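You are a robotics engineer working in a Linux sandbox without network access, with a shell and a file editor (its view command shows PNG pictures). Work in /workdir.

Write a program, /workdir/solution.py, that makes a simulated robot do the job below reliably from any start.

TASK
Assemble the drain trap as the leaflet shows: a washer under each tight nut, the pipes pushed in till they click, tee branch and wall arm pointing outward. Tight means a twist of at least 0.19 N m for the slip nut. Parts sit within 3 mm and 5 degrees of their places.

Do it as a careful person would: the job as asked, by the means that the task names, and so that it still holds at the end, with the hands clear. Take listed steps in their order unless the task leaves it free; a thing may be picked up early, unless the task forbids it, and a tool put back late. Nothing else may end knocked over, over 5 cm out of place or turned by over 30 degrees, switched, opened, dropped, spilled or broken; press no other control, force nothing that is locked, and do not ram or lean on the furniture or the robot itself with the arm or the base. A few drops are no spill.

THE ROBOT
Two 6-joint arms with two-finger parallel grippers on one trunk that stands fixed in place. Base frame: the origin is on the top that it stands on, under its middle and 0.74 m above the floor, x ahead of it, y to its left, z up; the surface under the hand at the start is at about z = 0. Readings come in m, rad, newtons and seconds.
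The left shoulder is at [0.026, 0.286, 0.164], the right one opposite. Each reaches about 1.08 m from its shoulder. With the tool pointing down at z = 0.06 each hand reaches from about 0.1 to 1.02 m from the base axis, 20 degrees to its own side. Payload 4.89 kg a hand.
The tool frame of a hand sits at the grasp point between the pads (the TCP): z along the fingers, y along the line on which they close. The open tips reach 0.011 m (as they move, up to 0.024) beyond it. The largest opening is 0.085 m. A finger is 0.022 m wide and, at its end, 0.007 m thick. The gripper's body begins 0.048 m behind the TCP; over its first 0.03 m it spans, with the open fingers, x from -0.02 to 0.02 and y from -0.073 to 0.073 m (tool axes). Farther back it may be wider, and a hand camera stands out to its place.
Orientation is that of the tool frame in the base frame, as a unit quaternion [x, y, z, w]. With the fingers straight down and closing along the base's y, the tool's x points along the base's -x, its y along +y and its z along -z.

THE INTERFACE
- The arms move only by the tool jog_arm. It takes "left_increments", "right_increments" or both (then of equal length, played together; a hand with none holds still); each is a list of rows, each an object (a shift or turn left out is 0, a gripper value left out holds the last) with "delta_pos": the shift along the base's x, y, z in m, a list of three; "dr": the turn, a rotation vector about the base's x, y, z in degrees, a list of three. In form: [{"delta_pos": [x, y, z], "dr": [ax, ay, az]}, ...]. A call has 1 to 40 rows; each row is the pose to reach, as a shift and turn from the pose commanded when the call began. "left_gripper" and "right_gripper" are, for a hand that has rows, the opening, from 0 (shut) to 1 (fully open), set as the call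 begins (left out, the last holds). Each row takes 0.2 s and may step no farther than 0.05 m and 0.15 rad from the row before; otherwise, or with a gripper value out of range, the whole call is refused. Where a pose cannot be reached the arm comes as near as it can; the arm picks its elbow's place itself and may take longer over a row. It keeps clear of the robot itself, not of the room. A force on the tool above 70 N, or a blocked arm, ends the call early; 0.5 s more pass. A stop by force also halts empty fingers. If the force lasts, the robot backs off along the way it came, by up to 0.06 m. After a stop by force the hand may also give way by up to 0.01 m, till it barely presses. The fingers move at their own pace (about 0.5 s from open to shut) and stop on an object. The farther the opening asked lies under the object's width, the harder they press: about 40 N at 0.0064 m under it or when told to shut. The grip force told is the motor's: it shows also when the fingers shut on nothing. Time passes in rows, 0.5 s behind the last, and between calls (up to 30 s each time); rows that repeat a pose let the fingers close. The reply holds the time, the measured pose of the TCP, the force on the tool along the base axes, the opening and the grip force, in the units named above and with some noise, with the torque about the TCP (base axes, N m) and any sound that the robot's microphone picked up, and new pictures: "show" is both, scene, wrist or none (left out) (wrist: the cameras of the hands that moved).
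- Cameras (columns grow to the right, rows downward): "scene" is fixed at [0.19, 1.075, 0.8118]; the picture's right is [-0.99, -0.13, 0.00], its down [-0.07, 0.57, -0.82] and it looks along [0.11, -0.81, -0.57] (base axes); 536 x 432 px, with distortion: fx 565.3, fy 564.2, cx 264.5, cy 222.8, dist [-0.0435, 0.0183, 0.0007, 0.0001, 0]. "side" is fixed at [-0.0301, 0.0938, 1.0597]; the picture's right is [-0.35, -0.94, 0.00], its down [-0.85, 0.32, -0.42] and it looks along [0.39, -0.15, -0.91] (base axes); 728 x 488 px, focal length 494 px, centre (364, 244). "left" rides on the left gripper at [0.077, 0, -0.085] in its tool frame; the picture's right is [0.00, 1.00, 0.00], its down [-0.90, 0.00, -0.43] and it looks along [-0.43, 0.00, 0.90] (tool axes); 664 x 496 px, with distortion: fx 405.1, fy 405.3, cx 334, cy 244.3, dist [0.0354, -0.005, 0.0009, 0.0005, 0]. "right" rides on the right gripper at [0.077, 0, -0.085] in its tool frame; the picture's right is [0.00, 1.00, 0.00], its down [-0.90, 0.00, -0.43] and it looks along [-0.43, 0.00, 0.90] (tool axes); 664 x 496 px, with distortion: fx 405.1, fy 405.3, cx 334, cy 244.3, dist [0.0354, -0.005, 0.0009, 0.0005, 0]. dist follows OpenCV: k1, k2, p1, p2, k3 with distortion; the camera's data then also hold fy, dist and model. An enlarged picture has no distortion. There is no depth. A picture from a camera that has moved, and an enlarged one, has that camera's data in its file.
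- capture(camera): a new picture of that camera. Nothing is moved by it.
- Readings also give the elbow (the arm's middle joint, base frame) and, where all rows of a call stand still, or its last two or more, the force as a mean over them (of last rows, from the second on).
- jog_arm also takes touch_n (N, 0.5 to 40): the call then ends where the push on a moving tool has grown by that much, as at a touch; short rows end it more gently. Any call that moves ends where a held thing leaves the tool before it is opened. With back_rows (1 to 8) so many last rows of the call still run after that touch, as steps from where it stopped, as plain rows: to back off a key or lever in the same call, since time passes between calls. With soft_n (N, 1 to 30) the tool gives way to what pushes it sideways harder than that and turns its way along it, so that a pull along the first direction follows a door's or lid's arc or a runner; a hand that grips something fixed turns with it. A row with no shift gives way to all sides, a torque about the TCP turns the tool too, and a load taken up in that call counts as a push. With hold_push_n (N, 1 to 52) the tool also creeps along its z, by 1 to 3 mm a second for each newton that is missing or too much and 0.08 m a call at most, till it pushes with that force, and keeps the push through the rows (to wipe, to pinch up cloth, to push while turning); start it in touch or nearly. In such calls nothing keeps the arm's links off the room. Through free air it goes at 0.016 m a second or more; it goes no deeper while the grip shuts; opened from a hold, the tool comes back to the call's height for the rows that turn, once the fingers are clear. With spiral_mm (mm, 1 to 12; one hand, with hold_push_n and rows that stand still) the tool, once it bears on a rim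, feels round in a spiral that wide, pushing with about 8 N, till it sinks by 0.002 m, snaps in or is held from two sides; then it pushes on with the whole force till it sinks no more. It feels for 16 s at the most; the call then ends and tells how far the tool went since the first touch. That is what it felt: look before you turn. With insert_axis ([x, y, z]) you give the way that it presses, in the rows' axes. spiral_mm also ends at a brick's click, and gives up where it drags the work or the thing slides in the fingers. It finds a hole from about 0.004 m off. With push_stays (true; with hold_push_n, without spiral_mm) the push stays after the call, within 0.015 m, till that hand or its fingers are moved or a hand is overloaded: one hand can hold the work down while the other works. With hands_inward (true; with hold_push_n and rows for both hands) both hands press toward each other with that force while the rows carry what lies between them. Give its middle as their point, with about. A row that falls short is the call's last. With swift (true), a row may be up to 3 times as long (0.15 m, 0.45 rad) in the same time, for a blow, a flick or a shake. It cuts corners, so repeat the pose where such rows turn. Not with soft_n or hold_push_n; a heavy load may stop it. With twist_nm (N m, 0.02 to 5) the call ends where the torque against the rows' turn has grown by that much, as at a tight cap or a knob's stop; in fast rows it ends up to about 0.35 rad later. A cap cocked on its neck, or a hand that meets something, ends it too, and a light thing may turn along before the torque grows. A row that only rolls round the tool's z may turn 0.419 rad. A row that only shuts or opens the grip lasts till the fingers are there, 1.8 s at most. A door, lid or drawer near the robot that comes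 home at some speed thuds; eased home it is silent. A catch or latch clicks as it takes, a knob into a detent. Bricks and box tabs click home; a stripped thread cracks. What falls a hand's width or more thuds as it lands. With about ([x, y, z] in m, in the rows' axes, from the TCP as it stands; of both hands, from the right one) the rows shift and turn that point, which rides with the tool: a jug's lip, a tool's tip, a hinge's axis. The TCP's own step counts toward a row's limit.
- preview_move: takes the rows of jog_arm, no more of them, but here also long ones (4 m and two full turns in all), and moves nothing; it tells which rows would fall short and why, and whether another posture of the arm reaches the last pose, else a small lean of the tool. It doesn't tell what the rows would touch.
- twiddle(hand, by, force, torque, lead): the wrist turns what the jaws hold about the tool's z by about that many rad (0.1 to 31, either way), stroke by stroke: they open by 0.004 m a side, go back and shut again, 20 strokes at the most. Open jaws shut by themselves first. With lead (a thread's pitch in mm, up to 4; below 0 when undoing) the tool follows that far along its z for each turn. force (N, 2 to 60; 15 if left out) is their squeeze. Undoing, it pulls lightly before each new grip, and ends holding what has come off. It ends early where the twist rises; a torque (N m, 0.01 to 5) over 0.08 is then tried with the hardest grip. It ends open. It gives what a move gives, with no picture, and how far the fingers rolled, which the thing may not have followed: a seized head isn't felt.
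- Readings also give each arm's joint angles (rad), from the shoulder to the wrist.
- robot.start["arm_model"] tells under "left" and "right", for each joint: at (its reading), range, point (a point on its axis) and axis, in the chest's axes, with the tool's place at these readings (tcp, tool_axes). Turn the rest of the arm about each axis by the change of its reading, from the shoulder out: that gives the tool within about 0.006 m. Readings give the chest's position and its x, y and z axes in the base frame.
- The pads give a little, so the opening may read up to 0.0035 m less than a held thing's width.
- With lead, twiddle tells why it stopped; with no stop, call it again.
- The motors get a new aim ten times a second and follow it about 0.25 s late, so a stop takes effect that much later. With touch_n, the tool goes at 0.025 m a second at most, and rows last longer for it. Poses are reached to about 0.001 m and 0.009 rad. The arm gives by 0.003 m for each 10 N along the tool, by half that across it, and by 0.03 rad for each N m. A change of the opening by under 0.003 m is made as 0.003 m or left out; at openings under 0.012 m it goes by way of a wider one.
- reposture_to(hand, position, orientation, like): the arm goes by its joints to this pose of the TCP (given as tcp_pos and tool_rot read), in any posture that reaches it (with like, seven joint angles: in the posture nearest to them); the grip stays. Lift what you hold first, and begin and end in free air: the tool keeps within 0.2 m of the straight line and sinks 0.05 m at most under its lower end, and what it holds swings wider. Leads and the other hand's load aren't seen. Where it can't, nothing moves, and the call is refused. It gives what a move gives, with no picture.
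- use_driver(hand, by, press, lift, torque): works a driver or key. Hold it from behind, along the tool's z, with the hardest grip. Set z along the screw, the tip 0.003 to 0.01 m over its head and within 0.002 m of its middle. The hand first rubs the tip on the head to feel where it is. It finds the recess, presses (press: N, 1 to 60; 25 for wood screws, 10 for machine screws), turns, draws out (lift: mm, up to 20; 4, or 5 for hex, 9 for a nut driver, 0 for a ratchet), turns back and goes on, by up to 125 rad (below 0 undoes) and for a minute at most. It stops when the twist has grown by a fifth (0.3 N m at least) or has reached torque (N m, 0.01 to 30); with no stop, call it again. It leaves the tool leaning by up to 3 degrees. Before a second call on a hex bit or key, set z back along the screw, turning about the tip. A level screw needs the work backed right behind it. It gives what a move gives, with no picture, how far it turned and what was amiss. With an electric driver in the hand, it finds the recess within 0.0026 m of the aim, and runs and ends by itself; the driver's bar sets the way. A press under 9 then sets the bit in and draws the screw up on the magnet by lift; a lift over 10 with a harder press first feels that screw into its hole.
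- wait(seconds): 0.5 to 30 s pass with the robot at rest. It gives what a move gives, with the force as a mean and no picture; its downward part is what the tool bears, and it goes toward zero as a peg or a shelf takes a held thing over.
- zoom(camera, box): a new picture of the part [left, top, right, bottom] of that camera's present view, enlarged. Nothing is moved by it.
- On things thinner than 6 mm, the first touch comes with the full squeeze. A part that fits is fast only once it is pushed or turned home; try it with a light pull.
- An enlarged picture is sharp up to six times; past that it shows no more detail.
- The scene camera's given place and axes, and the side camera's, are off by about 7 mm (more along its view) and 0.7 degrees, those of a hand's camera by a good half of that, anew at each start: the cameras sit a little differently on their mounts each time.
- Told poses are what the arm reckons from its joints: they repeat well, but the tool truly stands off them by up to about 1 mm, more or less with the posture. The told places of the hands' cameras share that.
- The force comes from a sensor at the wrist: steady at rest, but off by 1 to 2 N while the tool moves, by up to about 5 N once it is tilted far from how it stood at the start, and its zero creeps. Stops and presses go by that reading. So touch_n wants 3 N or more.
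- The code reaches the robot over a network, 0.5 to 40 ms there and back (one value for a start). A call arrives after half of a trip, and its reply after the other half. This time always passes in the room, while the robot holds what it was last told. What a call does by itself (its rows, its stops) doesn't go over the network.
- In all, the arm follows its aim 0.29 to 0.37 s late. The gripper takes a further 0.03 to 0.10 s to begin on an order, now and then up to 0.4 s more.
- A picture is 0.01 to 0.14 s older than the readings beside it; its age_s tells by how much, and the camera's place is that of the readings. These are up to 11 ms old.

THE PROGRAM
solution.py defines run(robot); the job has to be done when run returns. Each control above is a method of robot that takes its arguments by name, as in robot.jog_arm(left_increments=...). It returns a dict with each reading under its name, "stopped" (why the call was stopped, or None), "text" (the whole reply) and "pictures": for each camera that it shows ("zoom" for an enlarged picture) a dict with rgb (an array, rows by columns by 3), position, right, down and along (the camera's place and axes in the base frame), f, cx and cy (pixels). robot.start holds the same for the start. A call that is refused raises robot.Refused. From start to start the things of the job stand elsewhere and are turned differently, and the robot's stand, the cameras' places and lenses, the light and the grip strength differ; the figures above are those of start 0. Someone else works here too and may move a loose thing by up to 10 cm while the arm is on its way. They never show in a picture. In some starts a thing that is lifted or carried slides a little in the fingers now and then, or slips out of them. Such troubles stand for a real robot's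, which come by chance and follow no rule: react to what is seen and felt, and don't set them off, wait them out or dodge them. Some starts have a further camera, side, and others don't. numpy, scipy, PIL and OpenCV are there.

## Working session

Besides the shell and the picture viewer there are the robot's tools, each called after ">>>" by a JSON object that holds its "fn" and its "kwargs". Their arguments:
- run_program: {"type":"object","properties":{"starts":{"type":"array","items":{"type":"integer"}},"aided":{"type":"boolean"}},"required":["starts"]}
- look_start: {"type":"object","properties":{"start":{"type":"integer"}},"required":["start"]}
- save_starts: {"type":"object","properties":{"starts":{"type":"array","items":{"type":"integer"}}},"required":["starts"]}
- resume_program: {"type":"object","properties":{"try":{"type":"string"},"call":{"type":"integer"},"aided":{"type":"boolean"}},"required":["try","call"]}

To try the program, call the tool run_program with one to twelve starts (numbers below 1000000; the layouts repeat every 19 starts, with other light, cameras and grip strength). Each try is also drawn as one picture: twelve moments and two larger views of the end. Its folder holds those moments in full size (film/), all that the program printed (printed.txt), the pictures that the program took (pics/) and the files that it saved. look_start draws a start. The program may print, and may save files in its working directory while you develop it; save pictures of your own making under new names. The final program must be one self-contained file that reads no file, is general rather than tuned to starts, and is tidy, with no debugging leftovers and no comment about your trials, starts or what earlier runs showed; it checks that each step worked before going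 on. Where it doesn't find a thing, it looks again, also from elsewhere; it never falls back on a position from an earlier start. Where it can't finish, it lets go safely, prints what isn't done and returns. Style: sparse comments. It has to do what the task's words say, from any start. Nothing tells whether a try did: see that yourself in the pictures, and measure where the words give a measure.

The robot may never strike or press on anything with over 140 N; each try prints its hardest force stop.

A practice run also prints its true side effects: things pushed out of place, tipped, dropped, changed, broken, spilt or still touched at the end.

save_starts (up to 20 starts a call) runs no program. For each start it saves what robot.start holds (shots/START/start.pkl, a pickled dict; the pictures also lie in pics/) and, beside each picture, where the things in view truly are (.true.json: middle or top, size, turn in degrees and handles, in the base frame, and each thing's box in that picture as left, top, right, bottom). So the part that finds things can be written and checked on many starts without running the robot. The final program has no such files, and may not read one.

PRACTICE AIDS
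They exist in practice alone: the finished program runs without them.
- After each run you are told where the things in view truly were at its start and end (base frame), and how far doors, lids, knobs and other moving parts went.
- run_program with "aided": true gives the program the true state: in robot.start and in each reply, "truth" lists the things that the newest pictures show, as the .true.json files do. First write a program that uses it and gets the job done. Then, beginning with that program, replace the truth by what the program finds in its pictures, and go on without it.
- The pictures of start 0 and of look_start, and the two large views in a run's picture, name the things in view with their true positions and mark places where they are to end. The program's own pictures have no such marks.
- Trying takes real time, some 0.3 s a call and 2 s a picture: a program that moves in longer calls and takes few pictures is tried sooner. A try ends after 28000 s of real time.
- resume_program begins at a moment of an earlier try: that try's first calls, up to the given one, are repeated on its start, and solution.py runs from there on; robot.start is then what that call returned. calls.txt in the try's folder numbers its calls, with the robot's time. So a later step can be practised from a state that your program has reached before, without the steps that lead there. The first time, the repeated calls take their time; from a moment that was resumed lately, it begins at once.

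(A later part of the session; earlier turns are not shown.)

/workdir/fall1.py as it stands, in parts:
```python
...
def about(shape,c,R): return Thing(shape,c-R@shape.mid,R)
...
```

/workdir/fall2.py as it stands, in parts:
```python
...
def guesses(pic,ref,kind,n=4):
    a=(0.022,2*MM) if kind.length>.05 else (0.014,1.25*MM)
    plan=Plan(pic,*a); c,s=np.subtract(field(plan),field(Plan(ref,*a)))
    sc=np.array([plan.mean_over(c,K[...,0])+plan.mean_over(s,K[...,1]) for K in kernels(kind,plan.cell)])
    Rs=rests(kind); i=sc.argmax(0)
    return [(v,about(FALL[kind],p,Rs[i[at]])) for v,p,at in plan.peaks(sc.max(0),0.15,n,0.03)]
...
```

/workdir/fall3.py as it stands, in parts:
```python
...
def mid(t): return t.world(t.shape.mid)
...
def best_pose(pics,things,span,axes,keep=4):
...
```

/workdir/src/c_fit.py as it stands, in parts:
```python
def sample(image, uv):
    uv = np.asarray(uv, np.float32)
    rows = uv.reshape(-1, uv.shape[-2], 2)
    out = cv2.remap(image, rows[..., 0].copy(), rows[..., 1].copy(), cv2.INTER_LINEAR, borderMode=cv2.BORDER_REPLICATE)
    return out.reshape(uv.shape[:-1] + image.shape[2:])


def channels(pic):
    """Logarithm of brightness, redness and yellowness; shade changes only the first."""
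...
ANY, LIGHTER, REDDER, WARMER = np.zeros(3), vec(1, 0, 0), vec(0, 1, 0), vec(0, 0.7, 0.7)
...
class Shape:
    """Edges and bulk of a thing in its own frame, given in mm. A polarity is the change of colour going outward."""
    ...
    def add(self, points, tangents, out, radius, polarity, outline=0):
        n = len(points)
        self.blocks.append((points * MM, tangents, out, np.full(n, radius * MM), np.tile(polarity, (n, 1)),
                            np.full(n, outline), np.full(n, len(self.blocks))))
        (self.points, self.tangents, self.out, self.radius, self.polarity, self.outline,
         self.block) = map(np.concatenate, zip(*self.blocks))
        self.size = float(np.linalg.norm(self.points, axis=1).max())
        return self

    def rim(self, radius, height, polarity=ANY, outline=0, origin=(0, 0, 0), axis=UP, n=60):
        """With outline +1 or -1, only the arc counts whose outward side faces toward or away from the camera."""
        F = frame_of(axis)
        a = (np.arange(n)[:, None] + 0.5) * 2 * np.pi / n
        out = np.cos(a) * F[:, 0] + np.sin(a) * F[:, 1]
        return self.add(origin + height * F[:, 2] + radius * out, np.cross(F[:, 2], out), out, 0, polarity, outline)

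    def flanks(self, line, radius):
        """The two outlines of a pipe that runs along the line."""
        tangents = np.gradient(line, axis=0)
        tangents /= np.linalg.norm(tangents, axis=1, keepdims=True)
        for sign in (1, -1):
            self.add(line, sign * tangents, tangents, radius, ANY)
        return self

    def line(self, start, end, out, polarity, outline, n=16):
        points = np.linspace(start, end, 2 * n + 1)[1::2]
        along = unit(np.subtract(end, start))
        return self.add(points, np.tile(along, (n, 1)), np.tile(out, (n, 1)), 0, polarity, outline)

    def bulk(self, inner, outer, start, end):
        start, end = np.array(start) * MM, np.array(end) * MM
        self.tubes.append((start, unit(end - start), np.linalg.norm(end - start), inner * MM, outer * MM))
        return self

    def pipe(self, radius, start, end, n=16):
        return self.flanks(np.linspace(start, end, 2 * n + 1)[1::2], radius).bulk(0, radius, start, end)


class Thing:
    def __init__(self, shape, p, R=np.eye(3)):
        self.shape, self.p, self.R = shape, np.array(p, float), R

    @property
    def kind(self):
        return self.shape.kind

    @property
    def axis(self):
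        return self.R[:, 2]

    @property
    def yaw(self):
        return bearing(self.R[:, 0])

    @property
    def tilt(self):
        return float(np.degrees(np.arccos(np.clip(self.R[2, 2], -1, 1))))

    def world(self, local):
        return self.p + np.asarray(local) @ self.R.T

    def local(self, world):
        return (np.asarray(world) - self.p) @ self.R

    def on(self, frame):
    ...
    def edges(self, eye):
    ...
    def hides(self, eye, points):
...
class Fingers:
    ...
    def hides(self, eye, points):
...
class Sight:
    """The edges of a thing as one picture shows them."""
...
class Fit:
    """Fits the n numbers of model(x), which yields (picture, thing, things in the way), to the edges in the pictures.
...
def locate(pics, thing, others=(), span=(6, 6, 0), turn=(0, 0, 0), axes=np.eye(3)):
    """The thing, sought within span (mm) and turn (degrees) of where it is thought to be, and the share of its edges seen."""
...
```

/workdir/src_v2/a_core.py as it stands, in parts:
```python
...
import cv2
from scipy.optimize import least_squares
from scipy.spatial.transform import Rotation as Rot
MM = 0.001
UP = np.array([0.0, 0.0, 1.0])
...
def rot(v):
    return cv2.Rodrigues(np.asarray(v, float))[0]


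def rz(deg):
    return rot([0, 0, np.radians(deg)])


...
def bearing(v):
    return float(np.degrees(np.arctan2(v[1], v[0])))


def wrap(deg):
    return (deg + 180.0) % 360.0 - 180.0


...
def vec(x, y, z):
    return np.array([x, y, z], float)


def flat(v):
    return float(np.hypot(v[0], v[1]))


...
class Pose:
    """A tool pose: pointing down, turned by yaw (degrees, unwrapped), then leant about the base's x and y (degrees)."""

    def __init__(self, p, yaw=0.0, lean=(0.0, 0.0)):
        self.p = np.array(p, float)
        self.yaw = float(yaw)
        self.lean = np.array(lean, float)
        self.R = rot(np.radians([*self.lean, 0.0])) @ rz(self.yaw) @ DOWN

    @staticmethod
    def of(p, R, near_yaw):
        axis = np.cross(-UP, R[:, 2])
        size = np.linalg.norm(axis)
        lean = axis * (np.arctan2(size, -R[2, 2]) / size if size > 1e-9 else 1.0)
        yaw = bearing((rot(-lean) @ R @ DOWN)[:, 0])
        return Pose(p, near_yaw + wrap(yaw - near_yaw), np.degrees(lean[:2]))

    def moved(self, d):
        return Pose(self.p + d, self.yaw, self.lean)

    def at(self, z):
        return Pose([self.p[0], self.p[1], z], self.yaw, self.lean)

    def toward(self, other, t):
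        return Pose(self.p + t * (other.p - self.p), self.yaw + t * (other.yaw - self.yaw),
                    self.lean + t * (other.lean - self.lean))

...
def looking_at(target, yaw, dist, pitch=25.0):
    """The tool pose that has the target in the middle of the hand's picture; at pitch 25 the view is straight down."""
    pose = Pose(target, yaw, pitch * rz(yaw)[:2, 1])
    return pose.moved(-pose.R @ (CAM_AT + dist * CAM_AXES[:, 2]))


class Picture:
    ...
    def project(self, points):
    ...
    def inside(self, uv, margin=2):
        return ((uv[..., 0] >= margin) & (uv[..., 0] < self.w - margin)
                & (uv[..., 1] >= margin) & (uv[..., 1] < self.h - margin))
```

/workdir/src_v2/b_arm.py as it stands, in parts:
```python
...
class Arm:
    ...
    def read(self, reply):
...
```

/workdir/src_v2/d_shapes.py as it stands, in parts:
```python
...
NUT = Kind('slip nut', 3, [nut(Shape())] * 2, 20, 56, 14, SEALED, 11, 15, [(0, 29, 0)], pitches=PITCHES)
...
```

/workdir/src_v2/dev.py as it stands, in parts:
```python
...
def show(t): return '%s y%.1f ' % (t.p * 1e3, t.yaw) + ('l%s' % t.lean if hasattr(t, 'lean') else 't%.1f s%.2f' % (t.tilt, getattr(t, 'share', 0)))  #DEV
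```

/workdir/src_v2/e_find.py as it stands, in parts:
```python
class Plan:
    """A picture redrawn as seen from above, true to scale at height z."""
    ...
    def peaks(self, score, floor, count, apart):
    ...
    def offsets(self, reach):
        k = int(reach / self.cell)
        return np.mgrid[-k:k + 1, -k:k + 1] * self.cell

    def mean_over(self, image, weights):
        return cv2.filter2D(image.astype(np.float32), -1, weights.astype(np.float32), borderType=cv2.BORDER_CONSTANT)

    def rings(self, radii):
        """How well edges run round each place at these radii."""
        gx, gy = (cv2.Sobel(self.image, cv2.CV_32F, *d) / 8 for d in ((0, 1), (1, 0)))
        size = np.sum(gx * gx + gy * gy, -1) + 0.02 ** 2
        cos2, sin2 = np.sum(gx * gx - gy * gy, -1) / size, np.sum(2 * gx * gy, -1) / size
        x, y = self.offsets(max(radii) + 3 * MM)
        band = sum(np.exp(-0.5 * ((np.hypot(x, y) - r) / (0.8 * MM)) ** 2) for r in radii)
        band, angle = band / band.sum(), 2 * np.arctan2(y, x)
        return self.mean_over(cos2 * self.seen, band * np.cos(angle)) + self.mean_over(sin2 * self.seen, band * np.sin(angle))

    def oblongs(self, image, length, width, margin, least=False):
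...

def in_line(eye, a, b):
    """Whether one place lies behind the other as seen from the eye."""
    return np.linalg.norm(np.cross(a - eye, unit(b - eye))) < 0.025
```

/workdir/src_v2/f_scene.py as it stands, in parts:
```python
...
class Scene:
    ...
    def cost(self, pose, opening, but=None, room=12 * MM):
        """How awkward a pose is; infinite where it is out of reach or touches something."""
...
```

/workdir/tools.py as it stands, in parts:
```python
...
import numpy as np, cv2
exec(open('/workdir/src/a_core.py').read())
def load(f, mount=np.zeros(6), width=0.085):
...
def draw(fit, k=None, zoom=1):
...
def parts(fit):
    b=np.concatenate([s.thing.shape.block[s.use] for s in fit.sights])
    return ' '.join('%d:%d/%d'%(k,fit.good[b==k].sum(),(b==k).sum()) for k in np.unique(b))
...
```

View /workdir/m1.png

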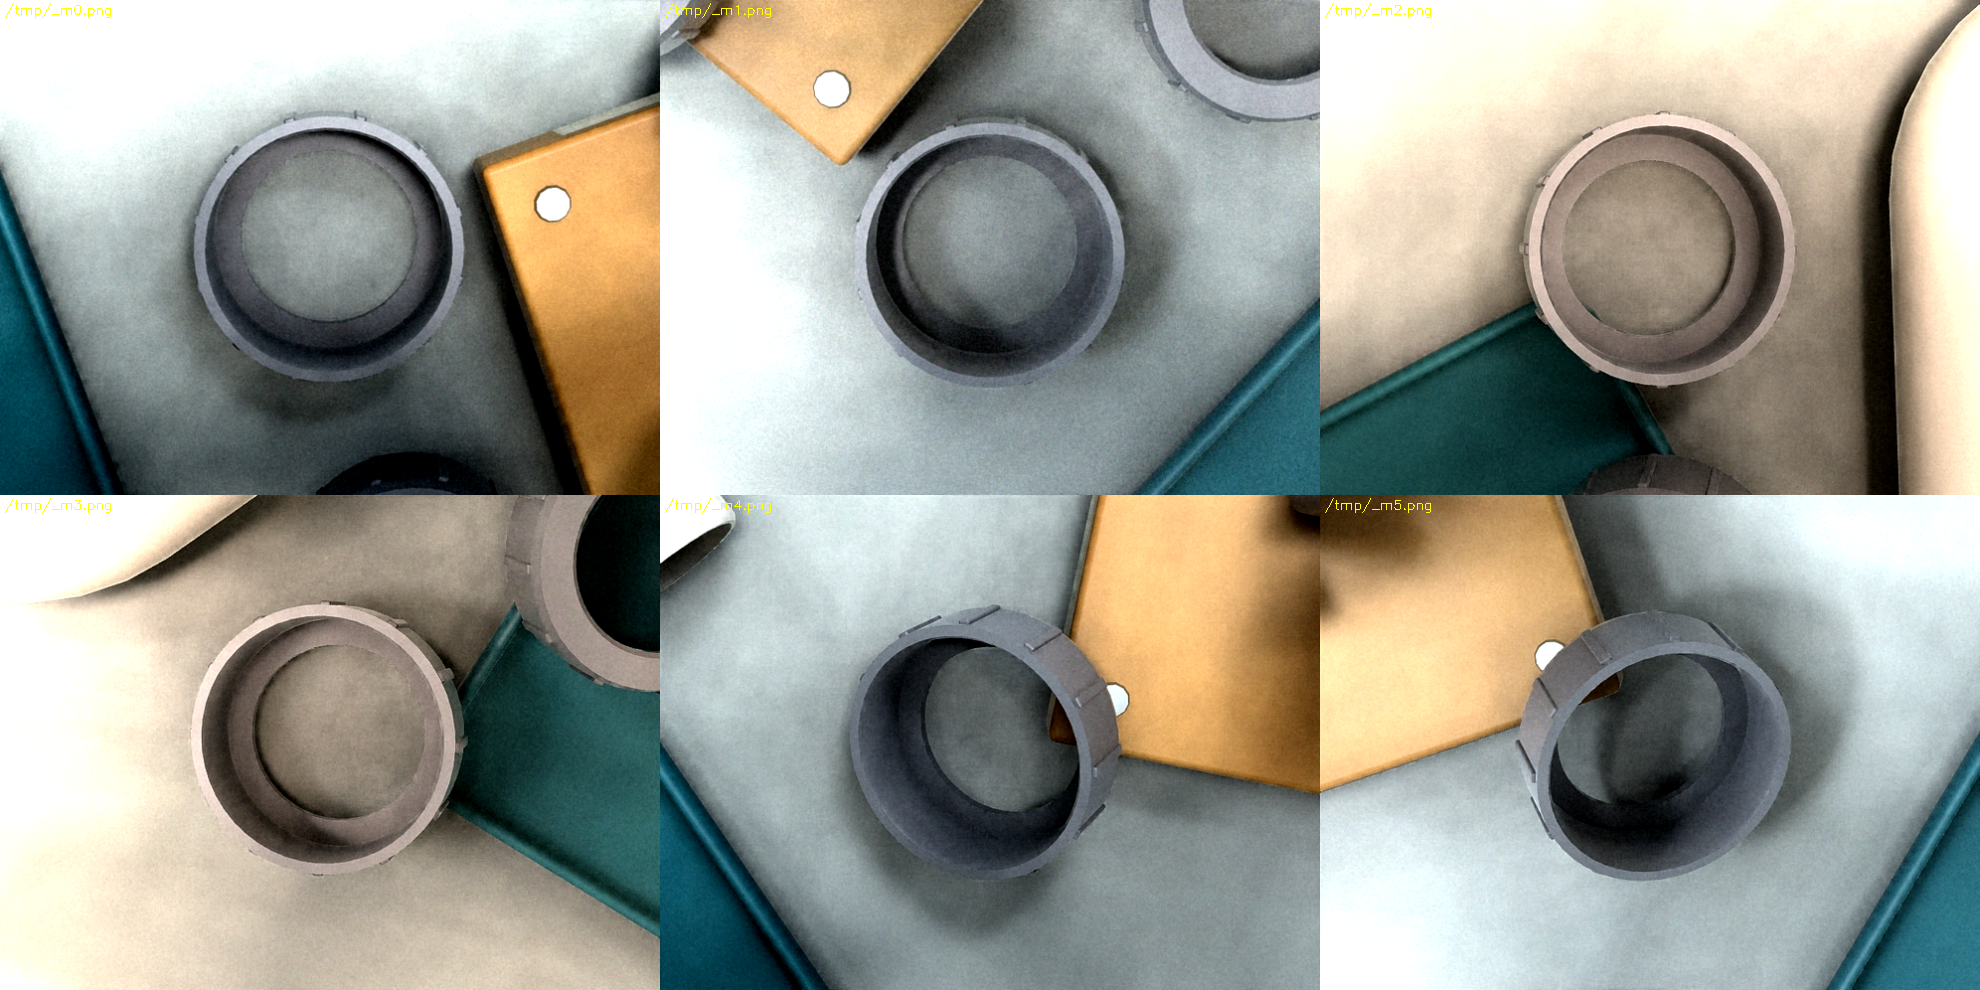

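```bash
cd /workdir && cat > fall4.py <<'EOF'
from fall3 import *
def mk(v):
    s=Shape().rim(v[0],v[1]).rim(v[2],-20).rim(v[3],-20).rim(v[4],0).rim(v[5],v[6])
    s.bulk(20.3, 27.5, (0,0,0), (0,0,-3.0)).bulk(25.8, 27.8, (0,0,-1), (0,0,-20)); s.kind=NUT; s.mid=vec(0,0,-.01); return s
v0=np.array([27.8,-.3,27.9,25.4,20.85,19.8,-3])
items=[]
for s,c in ((5,[0.238, -0.134, 0.01]),(9,[0.177, -0.194, 0.016]),(0,[0.259, -0.137, 0.021]),(4,[0.243, -0.185, 0.021]),(1,[0.247, -0.292, 0.028]),(9,[0.25, -0.22, 0.019]),(5,[0.24, -0.03, 0.03]),(9,[0.312, -0.109, 0.01])):
    d=D(s)
    for t,close in zip(d['truth'],d['close']):
        if t['centre']==c:
            sh=mk(v0); gs=[about(sh,np.array(c)+vec(0,0,.001),rz(y)@ry(t['tilt'])) for y in range(0,360,10)]
            b=best_pose(close,gs,(3,3,0),np.eye(3)); items.append((close,b)); print(t['tilt'],b.tilt,(mid(b)-c)*1e3,b.share,parts(b.fit))
            f=Fit(lambda x:[(p,Thing(mk(v0+x[6:]*.7),b.p+x[:3]*.002,rot(x[3:6]*.03)@b.R),()) for p in close],13)
            print('   ',v0+f.x[6:]*.7,f.x[:3]*2,f.share,parts(f))
EOF
python3 fall4.py
```

```text
180 177.0872763155941 [-0.9 -1.1 -4.6] 0.4223194748358862 0:19/48 1:51/120 2:45/120 3:30/49 4:48/120
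    [27.6 -0.3 27.8 25.6 20.6 19.8 -3.1] [0.1 0.1 0.6] 0.439918533604888 0:22/46 1:49/120 2:40/120 3:43/85 4:62/120
166 166.11638030465224 [ 0.9 -1.4 -2.8] 0.4573304157549234 0:19/47 1:54/120 2:59/120 3:28/50 4:49/120
    [27.7 -0.3 27.8 25.4 20.6 19.6 -3.1] [-0.1  0.2 -0. ] 0.45918367346938777 0:20/45 1:51/120 2:59/120 3:37/85 4:58/120
154 154.16438827341747 [-0.  -0.9  2.9] 0.48878923766816146 0:26/58 1:50/120 2:77/120 3:29/55 4:36/93
    [27.6 -0.4 28.5 26.1 20.5 19.4 -2.1] [ 0.4 -0.4 -1.9] 0.7065217391304348 0:31/57 1:103/120 2:92/120 3:42/71 4:57/92
154 152.57437015505855 [-0.   0.4  2. ] 0.4774774774774775 0:27/60 1:56/120 2:58/120 3:26/56 4:45/88
    [28.2 -0.3 28.1 25.7 20.8 19.4 -2.6] [-0.  -0.  -0.8] 0.4965986394557823 0:42/63 1:55/120 2:56/120 3:30/57 4:36/81
34 34.68910895544615 [ 0.2 -1.1 -0.1] 0.5707762557077626 0:67/120 1:11/60 2:20/40 3:71/120 4:81/98
    [27.6 -0.3 28.8 25.5 20.7 19.7 -2.5] [-0.1  0.   1. ] 0.6146993318485523 0:75/120 1:39/64 2:20/40 3:78/120 4:64/105
10 11.678604936486606 [0.9 0.2 1.5] 0.6438053097345132 0:87/120 1:19/54 2:10/38 3:99/120 4:76/120
    [27.5 -0.2 28.4 25.9 20.7 19.5 -2.7] [-0.1  0.1  0.7] 0.8075221238938053 0:111/120 1:38/58 2:20/34 3:108/120 4:88/120
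0 0.8052275681353821 [-0.7  0.4 -0.1] 0.6202830188679245 0:82/120 1:18/46 2:7/18 3:73/120 4:83/120
    [27.7 -0.2 27.9 24.9 20.9 19.9 -2.8] [ 0.  -0.  -0.3] 0.6261682242990654 0:77/120 1:19/45 2:14/23 3:71/120 4:87/120
0 2.5353477484744897 [ 1.  -0.4  1.4] 0.7119047619047619 0:73/120 1:27/46 2:5/14 3:97/120 4:97/120
    [27.5 -0.5 28.1 25.4 20.7 19.7 -2.7] [0.1 0.2 0.4] 0.8530805687203792 0:97/120 1:31/48 2:4/14 3:114/120 4:114/120
```

```bash
cd /workdir && sed -i 's/^v0=.*/v0=np.array([27.55,-.3,28.5,26.1,20.7,19.6,-2.7])/' fall4.py && python3 fall4.py
```

```text
180 178.5707274914976 [-1.4 -0.1  0.9] 0.5899581589958159 0:8/43 1:82/120 2:94/120 3:26/75 4:72/120
    [27.4 -0.3 28.5 26.  20.1 19.4 -2.6] [ 0.1 -0.1  0.2] 0.5738963531669866 0:12/41 1:81/120 2:93/120 3:44/120 4:69/120
166 164.51661108272646 [ 0.3 -0.2  1.8] 0.5911949685534591 0:14/45 1:81/120 2:89/120 3:24/72 4:74/120
    [28.  -0.3 28.5 26.1 20.3 19.5 -2.7] [-0.1  0.3 -0.2] 0.5879017013232514 0:26/49 1:79/120 2:84/120 3:47/120 4:75/120
154 153.90622397994485 [ 0.2 -1.4  0.8] 0.6586433260393874 0:33/56 1:100/120 2:90/120 3:29/64 4:49/97
    [27.5 -0.3 28.5 26.1 20.5 19.4 -2. ] [-0.  0. -0.] 0.7308533916849015 0:33/56 1:102/120 2:89/120 3:47/72 4:63/89
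154 153.86992334011663 [-0.4  0.7  0.4] 0.6140350877192983 0:25/58 1:91/120 2:99/120 3:32/65 4:33/93
    [27.6 -0.3 28.7 26.1 20.5 19.3 -2.2] [ 0.2  0.1 -0.1] 0.6892778993435449 0:24/58 1:103/120 2:95/120 3:39/69 4:54/90
34 34.73825368206409 [-0.2 -1.1  2.2] 0.6547085201793722 0:95/120 1:44/63 2:32/39 3:79/120 4:42/104
    [27.5 -0.3 28.7 25.8 20.6 19.6 -1.5] [ 0.1  0.  -0. ] 0.8077753779697624 0:97/120 1:49/64 2:35/39 3:79/120 4:114/120
10 10.596091955057133 [0.9 0.1 2. ] 0.8133333333333334 0:112/120 1:39/58 2:24/32 3:109/120 4:82/120
    [27.5 -0.1 28.5 26.  20.7 19.6 -2.4] [-0.  -0.   0.1] 0.831858407079646 0:112/120 1:40/58 2:25/34 3:109/120 4:90/120
0 0.8586581754223415 [-0.8  0.4  1. ] 0.633495145631068 0:78/120 1:26/52 3:75/120 4:82/120
    [27.5 -0.2 28.4 26.1 20.7 19.7 -2.7] [ 0.   0.  -0.2] 0.6399026763990268 0:79/120 1:28/51 3:75/120 4:81/120
0 0.17620385025481566 [ 0.8 -0.5  1.9] 0.8990384615384616 0:107/120 1:37/52 2:4/4 3:117/120 4:109/120
    [27.5 -0.3 28.5 26.1 20.7 19.6 -2.6] [ 0. -0. -0.] 0.9079903147699758 0:107/120 1:38/51 2:2/2 3:117/120 4:111/120
```

```bash
cd /workdir && for f in runs/0{18,19,20,21,22}*/printed.txt; do awk -v f=$f '/^take/{k=$2" "$3} /^ held/{ s=$0; sub(/.*change/,"",s); gsub(/[][]/,"",s); split(s,a," "); if (a[1]^2+a[2]^2+a[3]^2>9) print f,k,$0}' $f; done; grep -h "left the tool" -B4 runs/0{18,19,20,21,22}*/printed.txt | cut -c1-220 | head -60
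```

```text
runs/021_start13/printed.txt wall arm  held [ 321.8 -102.   239.2] y-13.9 t0.7 s0.72 change [-2.8  1.1 -1.1]
runs/022_start2/printed.txt slip nut  held [282.  -17.9 174.6] y-20.1 t0.8 s0.76 change [-0.4 -1.  -5.6]
runs/022_start7/printed.txt wall arm  held [253.1  59.1 231.9] y48.9 t2.3 s0.72 change [-1.1  0.3  7.9]
 at grasp [258.2 197.2  31. ] y-60.0 l[-0.2  0.1] part [258.  197.1  13.8] y0.0 t0.0 s0.99
 closed [258.2 197.1  31. ] y-60.0 l[0.3 0.1] 44.1 [ 0.2 -0.   0.4] 40.4
 seat [ 199.2 -117.   165.7] y-59.9 l[0.3 0.1] [170.5 -66.4 119. ] y-0.0 t0.0 s0.92 change [0.4 0.1 0.8]
 held [ 199.8 -116.3  149.5] y0.1 t1.5 s0.96 change [ 0.2  0.8 -0.9]
  ! t96 None | stopped in row 5 (left hand): the held thing left the tool; the commanded pose is now the measured one [170.4 -67.4 154.8] y-59.9 l[1.7 0.6]
--
 board [248.7  -7.5 118.9] y80.3 t0.0 s0.85
take tee [329.2 296.6 156.1] y-125.2 l[-0.   0.3] part [329.9 296.2 115.4] y99.6 t0.0 s0.89
 at grasp [329.8 296.4 115.2] y-125.7 l[ 0.1 -0.2] part [330.1 296.6 115.5] y99.7 t0.0 s0.81
 closed [329.9 296.4 115.4] y-125.7 l[-0.   0.3] 48.4 [ 0.3 -0.3  1. ] 43.7
  ! t359 None | stopped in row 5 (left hand): the held thing left the tool; the commanded pose is now the measured one [329.9 290.1 250.2] y-122.2 l[ 0.1 -0.1]
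--
== washer on B t217 real 164
take washer [222.9 261.2 157.2] y-45.2 l[5.7 5.6] part [225.3 259.3  14.1] y-0.0 t0.0 s0.97
 at grasp [222.2 262.3  31.9] y-45.2 l[5.6 5.6] part [225.5 259.7  13.9] y-0.0 t0.0 s0.98
 closed [222.2 262.4  31.9] y-45.2 l[5.7 5.6] 43.2 [ 0.8 -0.9  0.4] 39.6
  ! t236 None | stopped in row 20 (left hand): the held thing left the tool; the commanded pose is now the measured one [330.  -99.3 166.4] y-65.3 l[7.6 3.7]
```

```bash
cd /workdir && cat > src/d_shapes.py <<'EOF'


SEATED, FREE, FALLEN = range(3)


def socket(shape, x=0, z=0):
    at = vec(x, 0, z)
    shape.rim(25.05, 0, origin=at).rim(22.8, 0, origin=at).rim(19.45, -2.7, LIGHTER, origin=at)
    return shape.bulk(22.8, 25, at, at - 3 * UP).bulk(0, 25, at - 3.3 * UP, at - 23.5 * UP)


def washer(state, z=0):
    at, shape = z * UP, Shape()
    shape.rim(22.1, 0, -REDDER, -1, at).rim(19.47, -0.5, REDDER, 1, at).rim(19.72, -9, REDDER, -1, at)
    return shape.rim(22.15, -6.3 if state == SEATED else -9, -REDDER, 1, at).bulk(19.6, 22.0, at, at - 9 * UP)


def nut(state, z=0):
    at, shape = z * UP, Shape()
    shape.rim(20.85, 0, origin=at).rim(27.75, -0.3, origin=at)
    if state == FALLEN:
        shape.rim(19.7, -2.3).rim(26.2, -20).rim(28.6, -20).flanks(np.linspace((0, 0, -2), (0, 0, -18), 8), 28.3)
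    else:
        shape.rim(19.8, -1, origin=at).rim(28.5, -20, outline=1, origin=at, n=30)
    return shape.bulk(20.3, 27.5, at, at - 3 * UP).bulk(25.8, 27.8, at - UP, at - 20 * UP)


def spigot(shape, top, bottom, state):
    """The plain lower end of a pipe, part of which a holder or a socket hides."""
    if state == SEATED:
        return shape.pipe(19.1, (0, 0, top), (0, 0, bottom + 36), 12)
    shape.pipe(19.1, (0, 0, top), (0, 0, bottom), 12 if state == FREE else int((top - bottom) / 2.5))
    return shape.rim(19.0, bottom, outline=1, n=80 if state == FREE else 40)


def tee(state):
    at, x = vec(0, 0, -46.5), vec(1, 0, 0)
    if state == FALLEN:
        shape = Shape().rim(25, 0).pipe(24.7, (0, 0, 0), (0, 0, -23.7), 10).pipe(22.55, (0, 0, -23.7), (0, 0, -66.5), 18)
    else:
        shape = socket(Shape()).rim(25, -23.7, outline=1, n=30).pipe(22.55, (0, 0, -23.7), (0, 0, -66.5), 8)
    n = 36 if state == FALLEN else 60
    shape.rim(22.55, -66.5, outline=1, n=30).pipe(21.5, at + 32 * x, at + 52 * x).bulk(0, 19, at, at + 32 * x)
    return spigot(shape.rim(21.5, 32, origin=at, axis=x, n=n).rim(21.5, 52, origin=at, axis=x, n=n), -66.5, -110, state)


def wall_arm(state):
    a = np.radians(np.linspace(0, 90, 21))[:, None]
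    bend = 35 * np.hstack([1 - np.cos(a), 0 * a, np.sin(a) - 1])
    shape = Shape().flanks(bend, 19.1).pipe(19.1, (35, 0, 0), (135, 0, 0), 8 if state == FREE else 30)
    if state != FREE:
        shape.rim(19.1, 135, axis=vec(1, 0, 0))
    for i in range(0, 20, 4):
        shape.bulk(0, 19, bend[i], bend[i + 4])
    return spigot(shape, -35, -90, state)


def tailpiece(state):
    shape = Shape().rim(22.55, 0).rim(*((22.55, -3) if state == FALLEN else (16.9, 0)))
    return spigot(shape.bulk(0, 22.5, (0, 0, 0), (0, 0, -3)), -3, -85, state)


def board(shape):
    for out, along, half, wide in ((vec(1, 0, 0), vec(0, 1, 0), 95, 75), (vec(0, 1, 0), vec(1, 0, 0), 75, 95)):
        for sign in (1, -1):
            for z, outline in ((-100, -1), (-118, 1)):
                middle = sign * half * out + z * UP
                shape.line(middle - 0.9 * wide * along, middle + 0.9 * wide * along, sign * out, -WARMER, outline)
    for x in (-46, 46):
        shape.bulk(0, 24, (x, 0, -23), (x, 0, -70))
    return shape.bulk(0, 34, (-46, 0, -70), (46, 0, -70))


SOCKET = socket(Shape())
SEALED = washer(SEATED, 6.3).rim(25.05, 0).bulk(0, 25, (0, 0, -3.3), (0, 0, -23.5))
NUTTED = nut(SEATED, 9)
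BOARD = board(Shape())
BARE_TRAP = socket(socket(Shape(), -46), 46)
TRAY_FLOOR, TRAY_RIM, BOARD_TOP, HOLDER_TOP, TRAP_TOP, NUT_TIGHT = 0.004, 0.012, 0.018, 0.034, 0.118, 0.009
ALL_ROUND = [(offset, 0) for offset in range(0, 360, 15)]


class Kind:
    """A kind of part, in mm. Its frame has z up its axis and x along its branch; length runs from there to its lower end.
    It meets mouth on its socket, sinks in by travel and rests at that height over it. Slices (x, z, radius) enclose it.
    Taken from the top or from the side, it has a width, the fingers reach down it by a bite, and the hand may be turned
    round it by certain offsets, each at a cost."""

    def __init__(self, name, count, draw, length, mouth, travel, rest, slices, top, side, pitches):
        self.name, self.count, self.mouth, self.top, self.side, self.pitches = name, count, mouth, top, side, pitches
        self.length, self.travel, self.rest, self.width = np.array([length, travel, rest, top[0]]) * MM
        self.opening = self.width + 0.014
        self.slices = np.array(slices) * MM
        self.is_pipe, self.keyed = length > 50, self.slices[:, 0].any()
        self.seated, self.free, self.fallen = shapes = [draw(state) for state in (SEATED, FREE, FALLEN)]
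        self.shape = self.seated if self.is_pipe else self.free
        for shape in shapes:
            shape.kind = self


WASHER = Kind('washer', 3, washer, 9, SOCKET, 3, 6.2, [(0, 0, 22.5), (0, -9, 22.5)],
              top=(44.2, 5.4, ALL_ROUND), side=(44.2, 5.4, ALL_ROUND), pitches=(0, 8, 16, 24, 32, -8, -16))
NUT = Kind('slip nut', 3, nut, 20, SEALED, 11, 15, [(0, 0, 29), (0, -20, 29)],
           top=(56, 14, ALL_ROUND), side=(56, 19, ALL_ROUND), pitches=(0, 8, 16, 24, 32, 40, -8, -16))
TEE = Kind('tee', 1, tee, 110, NUTTED, 33, 86,
           [(0, 0, 25), (0, -22, 25), (0, -44, 23), (0, -66, 23), (0, -88, 19), (0, -110, 19), (37, -47, 23)],
           top=(48.5, 22, [(180 + s * a, cost) for s in (1, -1) for a, cost in ((45, 0), (75, 0.5), (105, 1.5), (135, 3))]),
           side=(48.5, 22, ALL_ROUND), pitches=(0, 8))
WALL_ARM = Kind('wall arm', 1, wall_arm, 90, NUTTED, 33, 66,
                [(0, -35, 19), (0, -62, 19), (0, -90, 19), (10, -8, 22)] + [(x, 0, 20) for x in range(30, 126, 19)],
                top=(38.1, 38, [(0, 0), (180, 30)]),
                side=(38.1, 60, [(s * a, abs(a - 90) / 10) for s in (1, -1) for a in (80, 90, 100, 110)]), pitches=(0, 8, -8))
TAILPIECE = Kind('tailpiece', 1, tailpiece, 85, NUTTED, 33, 61, [(0, 0, 23), (0, -28, 19), (0, -56, 19), (0, -85, 19)],
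                 top=(45, 16, ALL_ROUND), side=(38.1, 48, ALL_ROUND), pitches=(0, 8, 16))
KINDS = (WASHER, NUT, WALL_ARM, TEE, TAILPIECE)
EOF
python3 - <<'EOF'
def sub(f,a,b,n=1):
    s=open(f).read(); assert s.count(a)>=1,(f,a); open(f,'w').write(s.replace(a,b,n))
f='/workdir/src/a_core.py'
sub(f,'''def rz(deg):
    return rot([0, 0, np.radians(deg)])
''','''def ry(deg):
    return rot([0, np.radians(deg), 0])


def rz(deg):
    return rot([0, 0, np.radians(deg)])
''')
sub(f,'''    def moved(self, d):''','''    @staticmethod
    def pitched(p, yaw, pitch):
        """A positive pitch brings the hand's camera up on top."""
        return Pose(p, yaw, pitch * rz(yaw)[:2, 1])

    def spun(self):
        """This pose at each yaw that the wrist may have for it."""
        return [Pose(self.p, yaw, self.lean) for yaw in wrap(self.yaw) + np.array([-360, 0, 360]) if -290 < yaw < 200]

    def moved(self, d):''')
sub(f,"pose = Pose(target, yaw, pitch * rz(yaw)[:2, 1])\n    return pose.moved(-pose.R @ (CAM","pose = Pose.pitched(target, yaw, pitch)\n    return pose.moved(-pose.R @ (CAM")
f='/workdir/src/c_fit.py'
sub(f,'''        self.size = float(np.linalg.norm(self.points, axis=1).max())
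''','''        self.middle = (self.points.min(0) + self.points.max(0)) / 2
        self.size = float(np.linalg.norm(self.points - self.middle, axis=1).max())
''')
sub(f,'''    def world(self, local):
        return self.p + np.asarray(local) @ self.R.T
''','''    @property
    def middle(self):
        return self.world(self.shape.middle)

    def turned(self, R):
        return Thing(self.shape, self.middle - R @ self.shape.middle, R)

    def slices(self):
        """Middles and radii of the discs along a part's axis and the balls along its branch, and how far they reach up."""
        x, z, r = self.kind.slices.T
        return self.world(np.column_stack([x, 0 * x, z])), r, r * np.where(x > 0, 1, flat(self.axis))

    def world(self, local):
        return self.p + np.asarray(local) @ self.R.T
''')
s=open(f).read()
s+='''

def likeliest(pics, guesses, span, axes):
    """The best of these guesses at how a thing lies, each sought within span (mm)."""
    grid = [np.arange(-(r // d), r // d + 1) * d for r, d in zip(span, (1.5, 1.5, 6 / len(pics)))]
    shifts = np.stack(np.meshgrid(*grid), -1).reshape(-1, 3) @ axes.T * MM
    scores = np.array([sum(Sight(pic, guess).scores(shifts, MM) for pic in pics) for guess in guesses])
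    best = [Thing(guesses[i].shape, guesses[i].p + shifts[scores[i].argmax()], guesses[i].R) for i in np.argsort(-scores.max(1))[:5]]
    return max((locate(pics, guess, span=(2, 2, 6), turn=(8, 8, 8), axes=axes) for guess in best), key=lambda thing: thing.share)
'''
open(f,'w').write(s)
f='/workdir/src/e_find.py'
sub(f,'''    def rings(self, radii):
        """How well edges run round each place at these radii."""
        gx, gy = (cv2.Sobel(self.image, cv2.CV_32F, *d) / 8 for d in ((0, 1), (1, 0)))
        size = np.sum(gx * gx + gy * gy, -1) + 0.02 ** 2
        cos2, sin2 = np.sum(gx * gx - gy * gy, -1) / size, np.sum(2 * gx * gy, -1) / size
        x, y = self.offsets(max(radii) + 3 * MM)
        band = sum(np.exp(-0.5 * ((np.hypot(x, y) - r) / (0.8 * MM)) ** 2) for r in radii)
        band, angle = band / band.sum(), 2 * np.arctan2(y, x)
        return self.mean_over(cos2 * self.seen, band * np.cos(angle)) + self.mean_over(sin2 * self.seen, band * np.sin(angle))
''','''    def grain(self, weights=(1, 1, 1)):
        """The direction across the edge at each place, as a complex number of twice its angle."""
        gx, gy = (cv2.Sobel(self.image, cv2.CV_32F, *d) / 8 * weights for d in ((0, 1), (1, 0)))
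        return np.sum((gx + 1j * gy) ** 2, -1) / (np.sum(gx * gx + gy * gy, -1) + 0.02 ** 2) * self.seen

    def agreement(self, grain, pattern):
        return self.mean_over(grain.real, pattern.real) + self.mean_over(grain.imag, pattern.imag)

    def rings(self, radii):
        """How well edges run round each place at these radii."""
        x, y = self.offsets(max(radii) + 3 * MM)
        band = sum(np.exp(-0.5 * ((np.hypot(x, y) - r) / (0.8 * MM)) ** 2) for r in radii)
        return self.agreement(self.grain(), band / band.sum() * np.exp(2j * np.arctan2(y, x)))

    def outlines(self, grain, thing):
        """How well the thing's edges, seen from straight above, fit with its middle at each place."""
        eye = thing.middle + 2 * UP
        points, tangents, _ = thing.edges(eye)
        across = -(tangents[:, 0] + 1j * tangents[:, 1]) ** 2 * ~thing.hides(eye, points)
        k = int(thing.shape.size / self.cell) + 15
        pattern = np.zeros((2 * k + 1, 2 * k + 1), complex)
        np.add.at(pattern, tuple(np.round((points - eye)[:, :2] / self.cell).astype(int).T + k), across / np.abs(across).sum())
        return self.agreement(grain, gaussian_filter(pattern, 0.8))
''')
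s=open(f).read()
s=s.replace('''def in_line(''','''def fallen_parts(pic, before, kind):
    """Things that may be parts of this kind, lying anyhow, and that an earlier picture does not show."""
    if kind.is_pipe:
        heights, cell = (0.022,), 2 * MM
        rests = [rz(yaw) @ ry(90) @ rz(roll) for yaw in np.arange(0, 360, 7.5) for roll in (90, -90)[:1 + kind.keyed]]
    else:
        heights, cell = (0.014, 0.07, 0.125), 1.25 * MM
        rests = [np.eye(3)] + [rz(yaw) @ ry(25) for yaw in range(0, 360, 45)] + [rz(yaw) @ ry(90) for yaw in range(0, 180, 15)]
    weights, found = (0, 1, 0) if kind is WASHER else (1, 1, 1), []
    for z in heights:
        plan = Plan(pic, z, cell)
        grain = plan.grain(weights) - Plan(before, z, cell).grain(weights)
        scores = np.array([plan.outlines(grain, Thing(kind.fallen, np.zeros(3), R)) for R in rests])
        for score, p, at in plan.peaks(scores.max(0), 0.42, 4, 0.03):
            R = rests[scores[:, at[0], at[1]].argmax()]
            found.append((score, Thing(kind.fallen, p - R @ kind.fallen.middle, R)))
    return [part for _, part in sorted(found, key=lambda pair: -pair[0])]


def variants(part):
    """The ways in which a part may lie that looks like this from afar."""
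    kind = part.kind
    if not kind.is_pipe:
        part = Thing(kind.fallen, part.p, part.R)
        rests = [np.eye(3)] + [rz(yaw) @ ry(tilt) for tilt, step in ((12, 60), (24, 30), (36, 30)) for yaw in range(0, 360, step)]
        rests += [R @ ry(180) for R in rests if kind is NUT]
        rests += [rz(yaw) @ ry(tilt) for yaw in range(0, 360, 12) for tilt in (70, 90) if 50 < part.tilt < 130]
    elif part.shape is kind.fallen:
        level = rz(bearing(part.axis))[:, 1]
        rests = [rz(yaw + flip) @ rot(level * np.radians(tilt)) @ part.R @ rz(roll * (20 if kind is TEE else 8))
                 for flip in (0, 180)[:2 - kind.keyed] for yaw in (-4, 0, 4) for tilt in range(-16, 17, 8)
                 for roll in (range(-2, 3) if kind.keyed else [0])]
    else:
        rests = [part.R @ rz(yaw) @ ry(tilt) for yaw in (-8, 0, 8) for tilt in (0, 6)]
    return [part.turned(R) for R in rests]


def roughness(pic, points, part):
    """How much the picture shows, other than the part, at these points."""
    points = points[~part.hides(pic.p, points) & ~pic.fingers.hides(pic.p, points) & pic.inside(pic.project(points))]
    if len(points) < 20:
        return 0.1
    steps = np.array([(1, 0, 0), (-1, 0, 0), (0, 1, 0), (0, -1, 0)]) * MM
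    a, b, c, d = sample(channels(pic), pic.project(points + steps[:, None]))
    return float(np.mean(np.clip(np.linalg.norm(np.hstack([a - b, c - d]), axis=1) / 0.15 - 0.3, 0, 1)))


def in_line(''')
open(f,'w').write(s)
sub('/workdir/src/a_core.py',"from scipy.optimize","from scipy.ndimage import gaussian_filter\nfrom scipy.optimize")
EOF
grep -n "size" src/c_fit.py; python3 - <<'EOF'
import sys; sys.path.insert(0,'/workdir')
from tools import *
for k in KINDS: print(k.name,[round(s.size*1e3) for s in (k.seated,k.free,k.fallen)])
print(SOCKET.size,SEALED.size,NUTTED.size,BARE_TRAP.size)
EOF
```

```text
48:        self.size = float(np.linalg.norm(self.points - self.middle, axis=1).max())
231:    The numbers are scaled so that 1 is a likely size."""
272:    wide = (4.0, 2.0) if max(turn) > 2 and thing.shape.size > 0.04 else ()
washer [23, 23, 23]
slip nut [30, 30, 30]
wall arm [77, 86, 94]
tee [53, 67, 67]
tailpiece [33, 48, 48]
0.025086350870543134 0.02511458739458007 0.030203476621077918 0.07104059843353934
```

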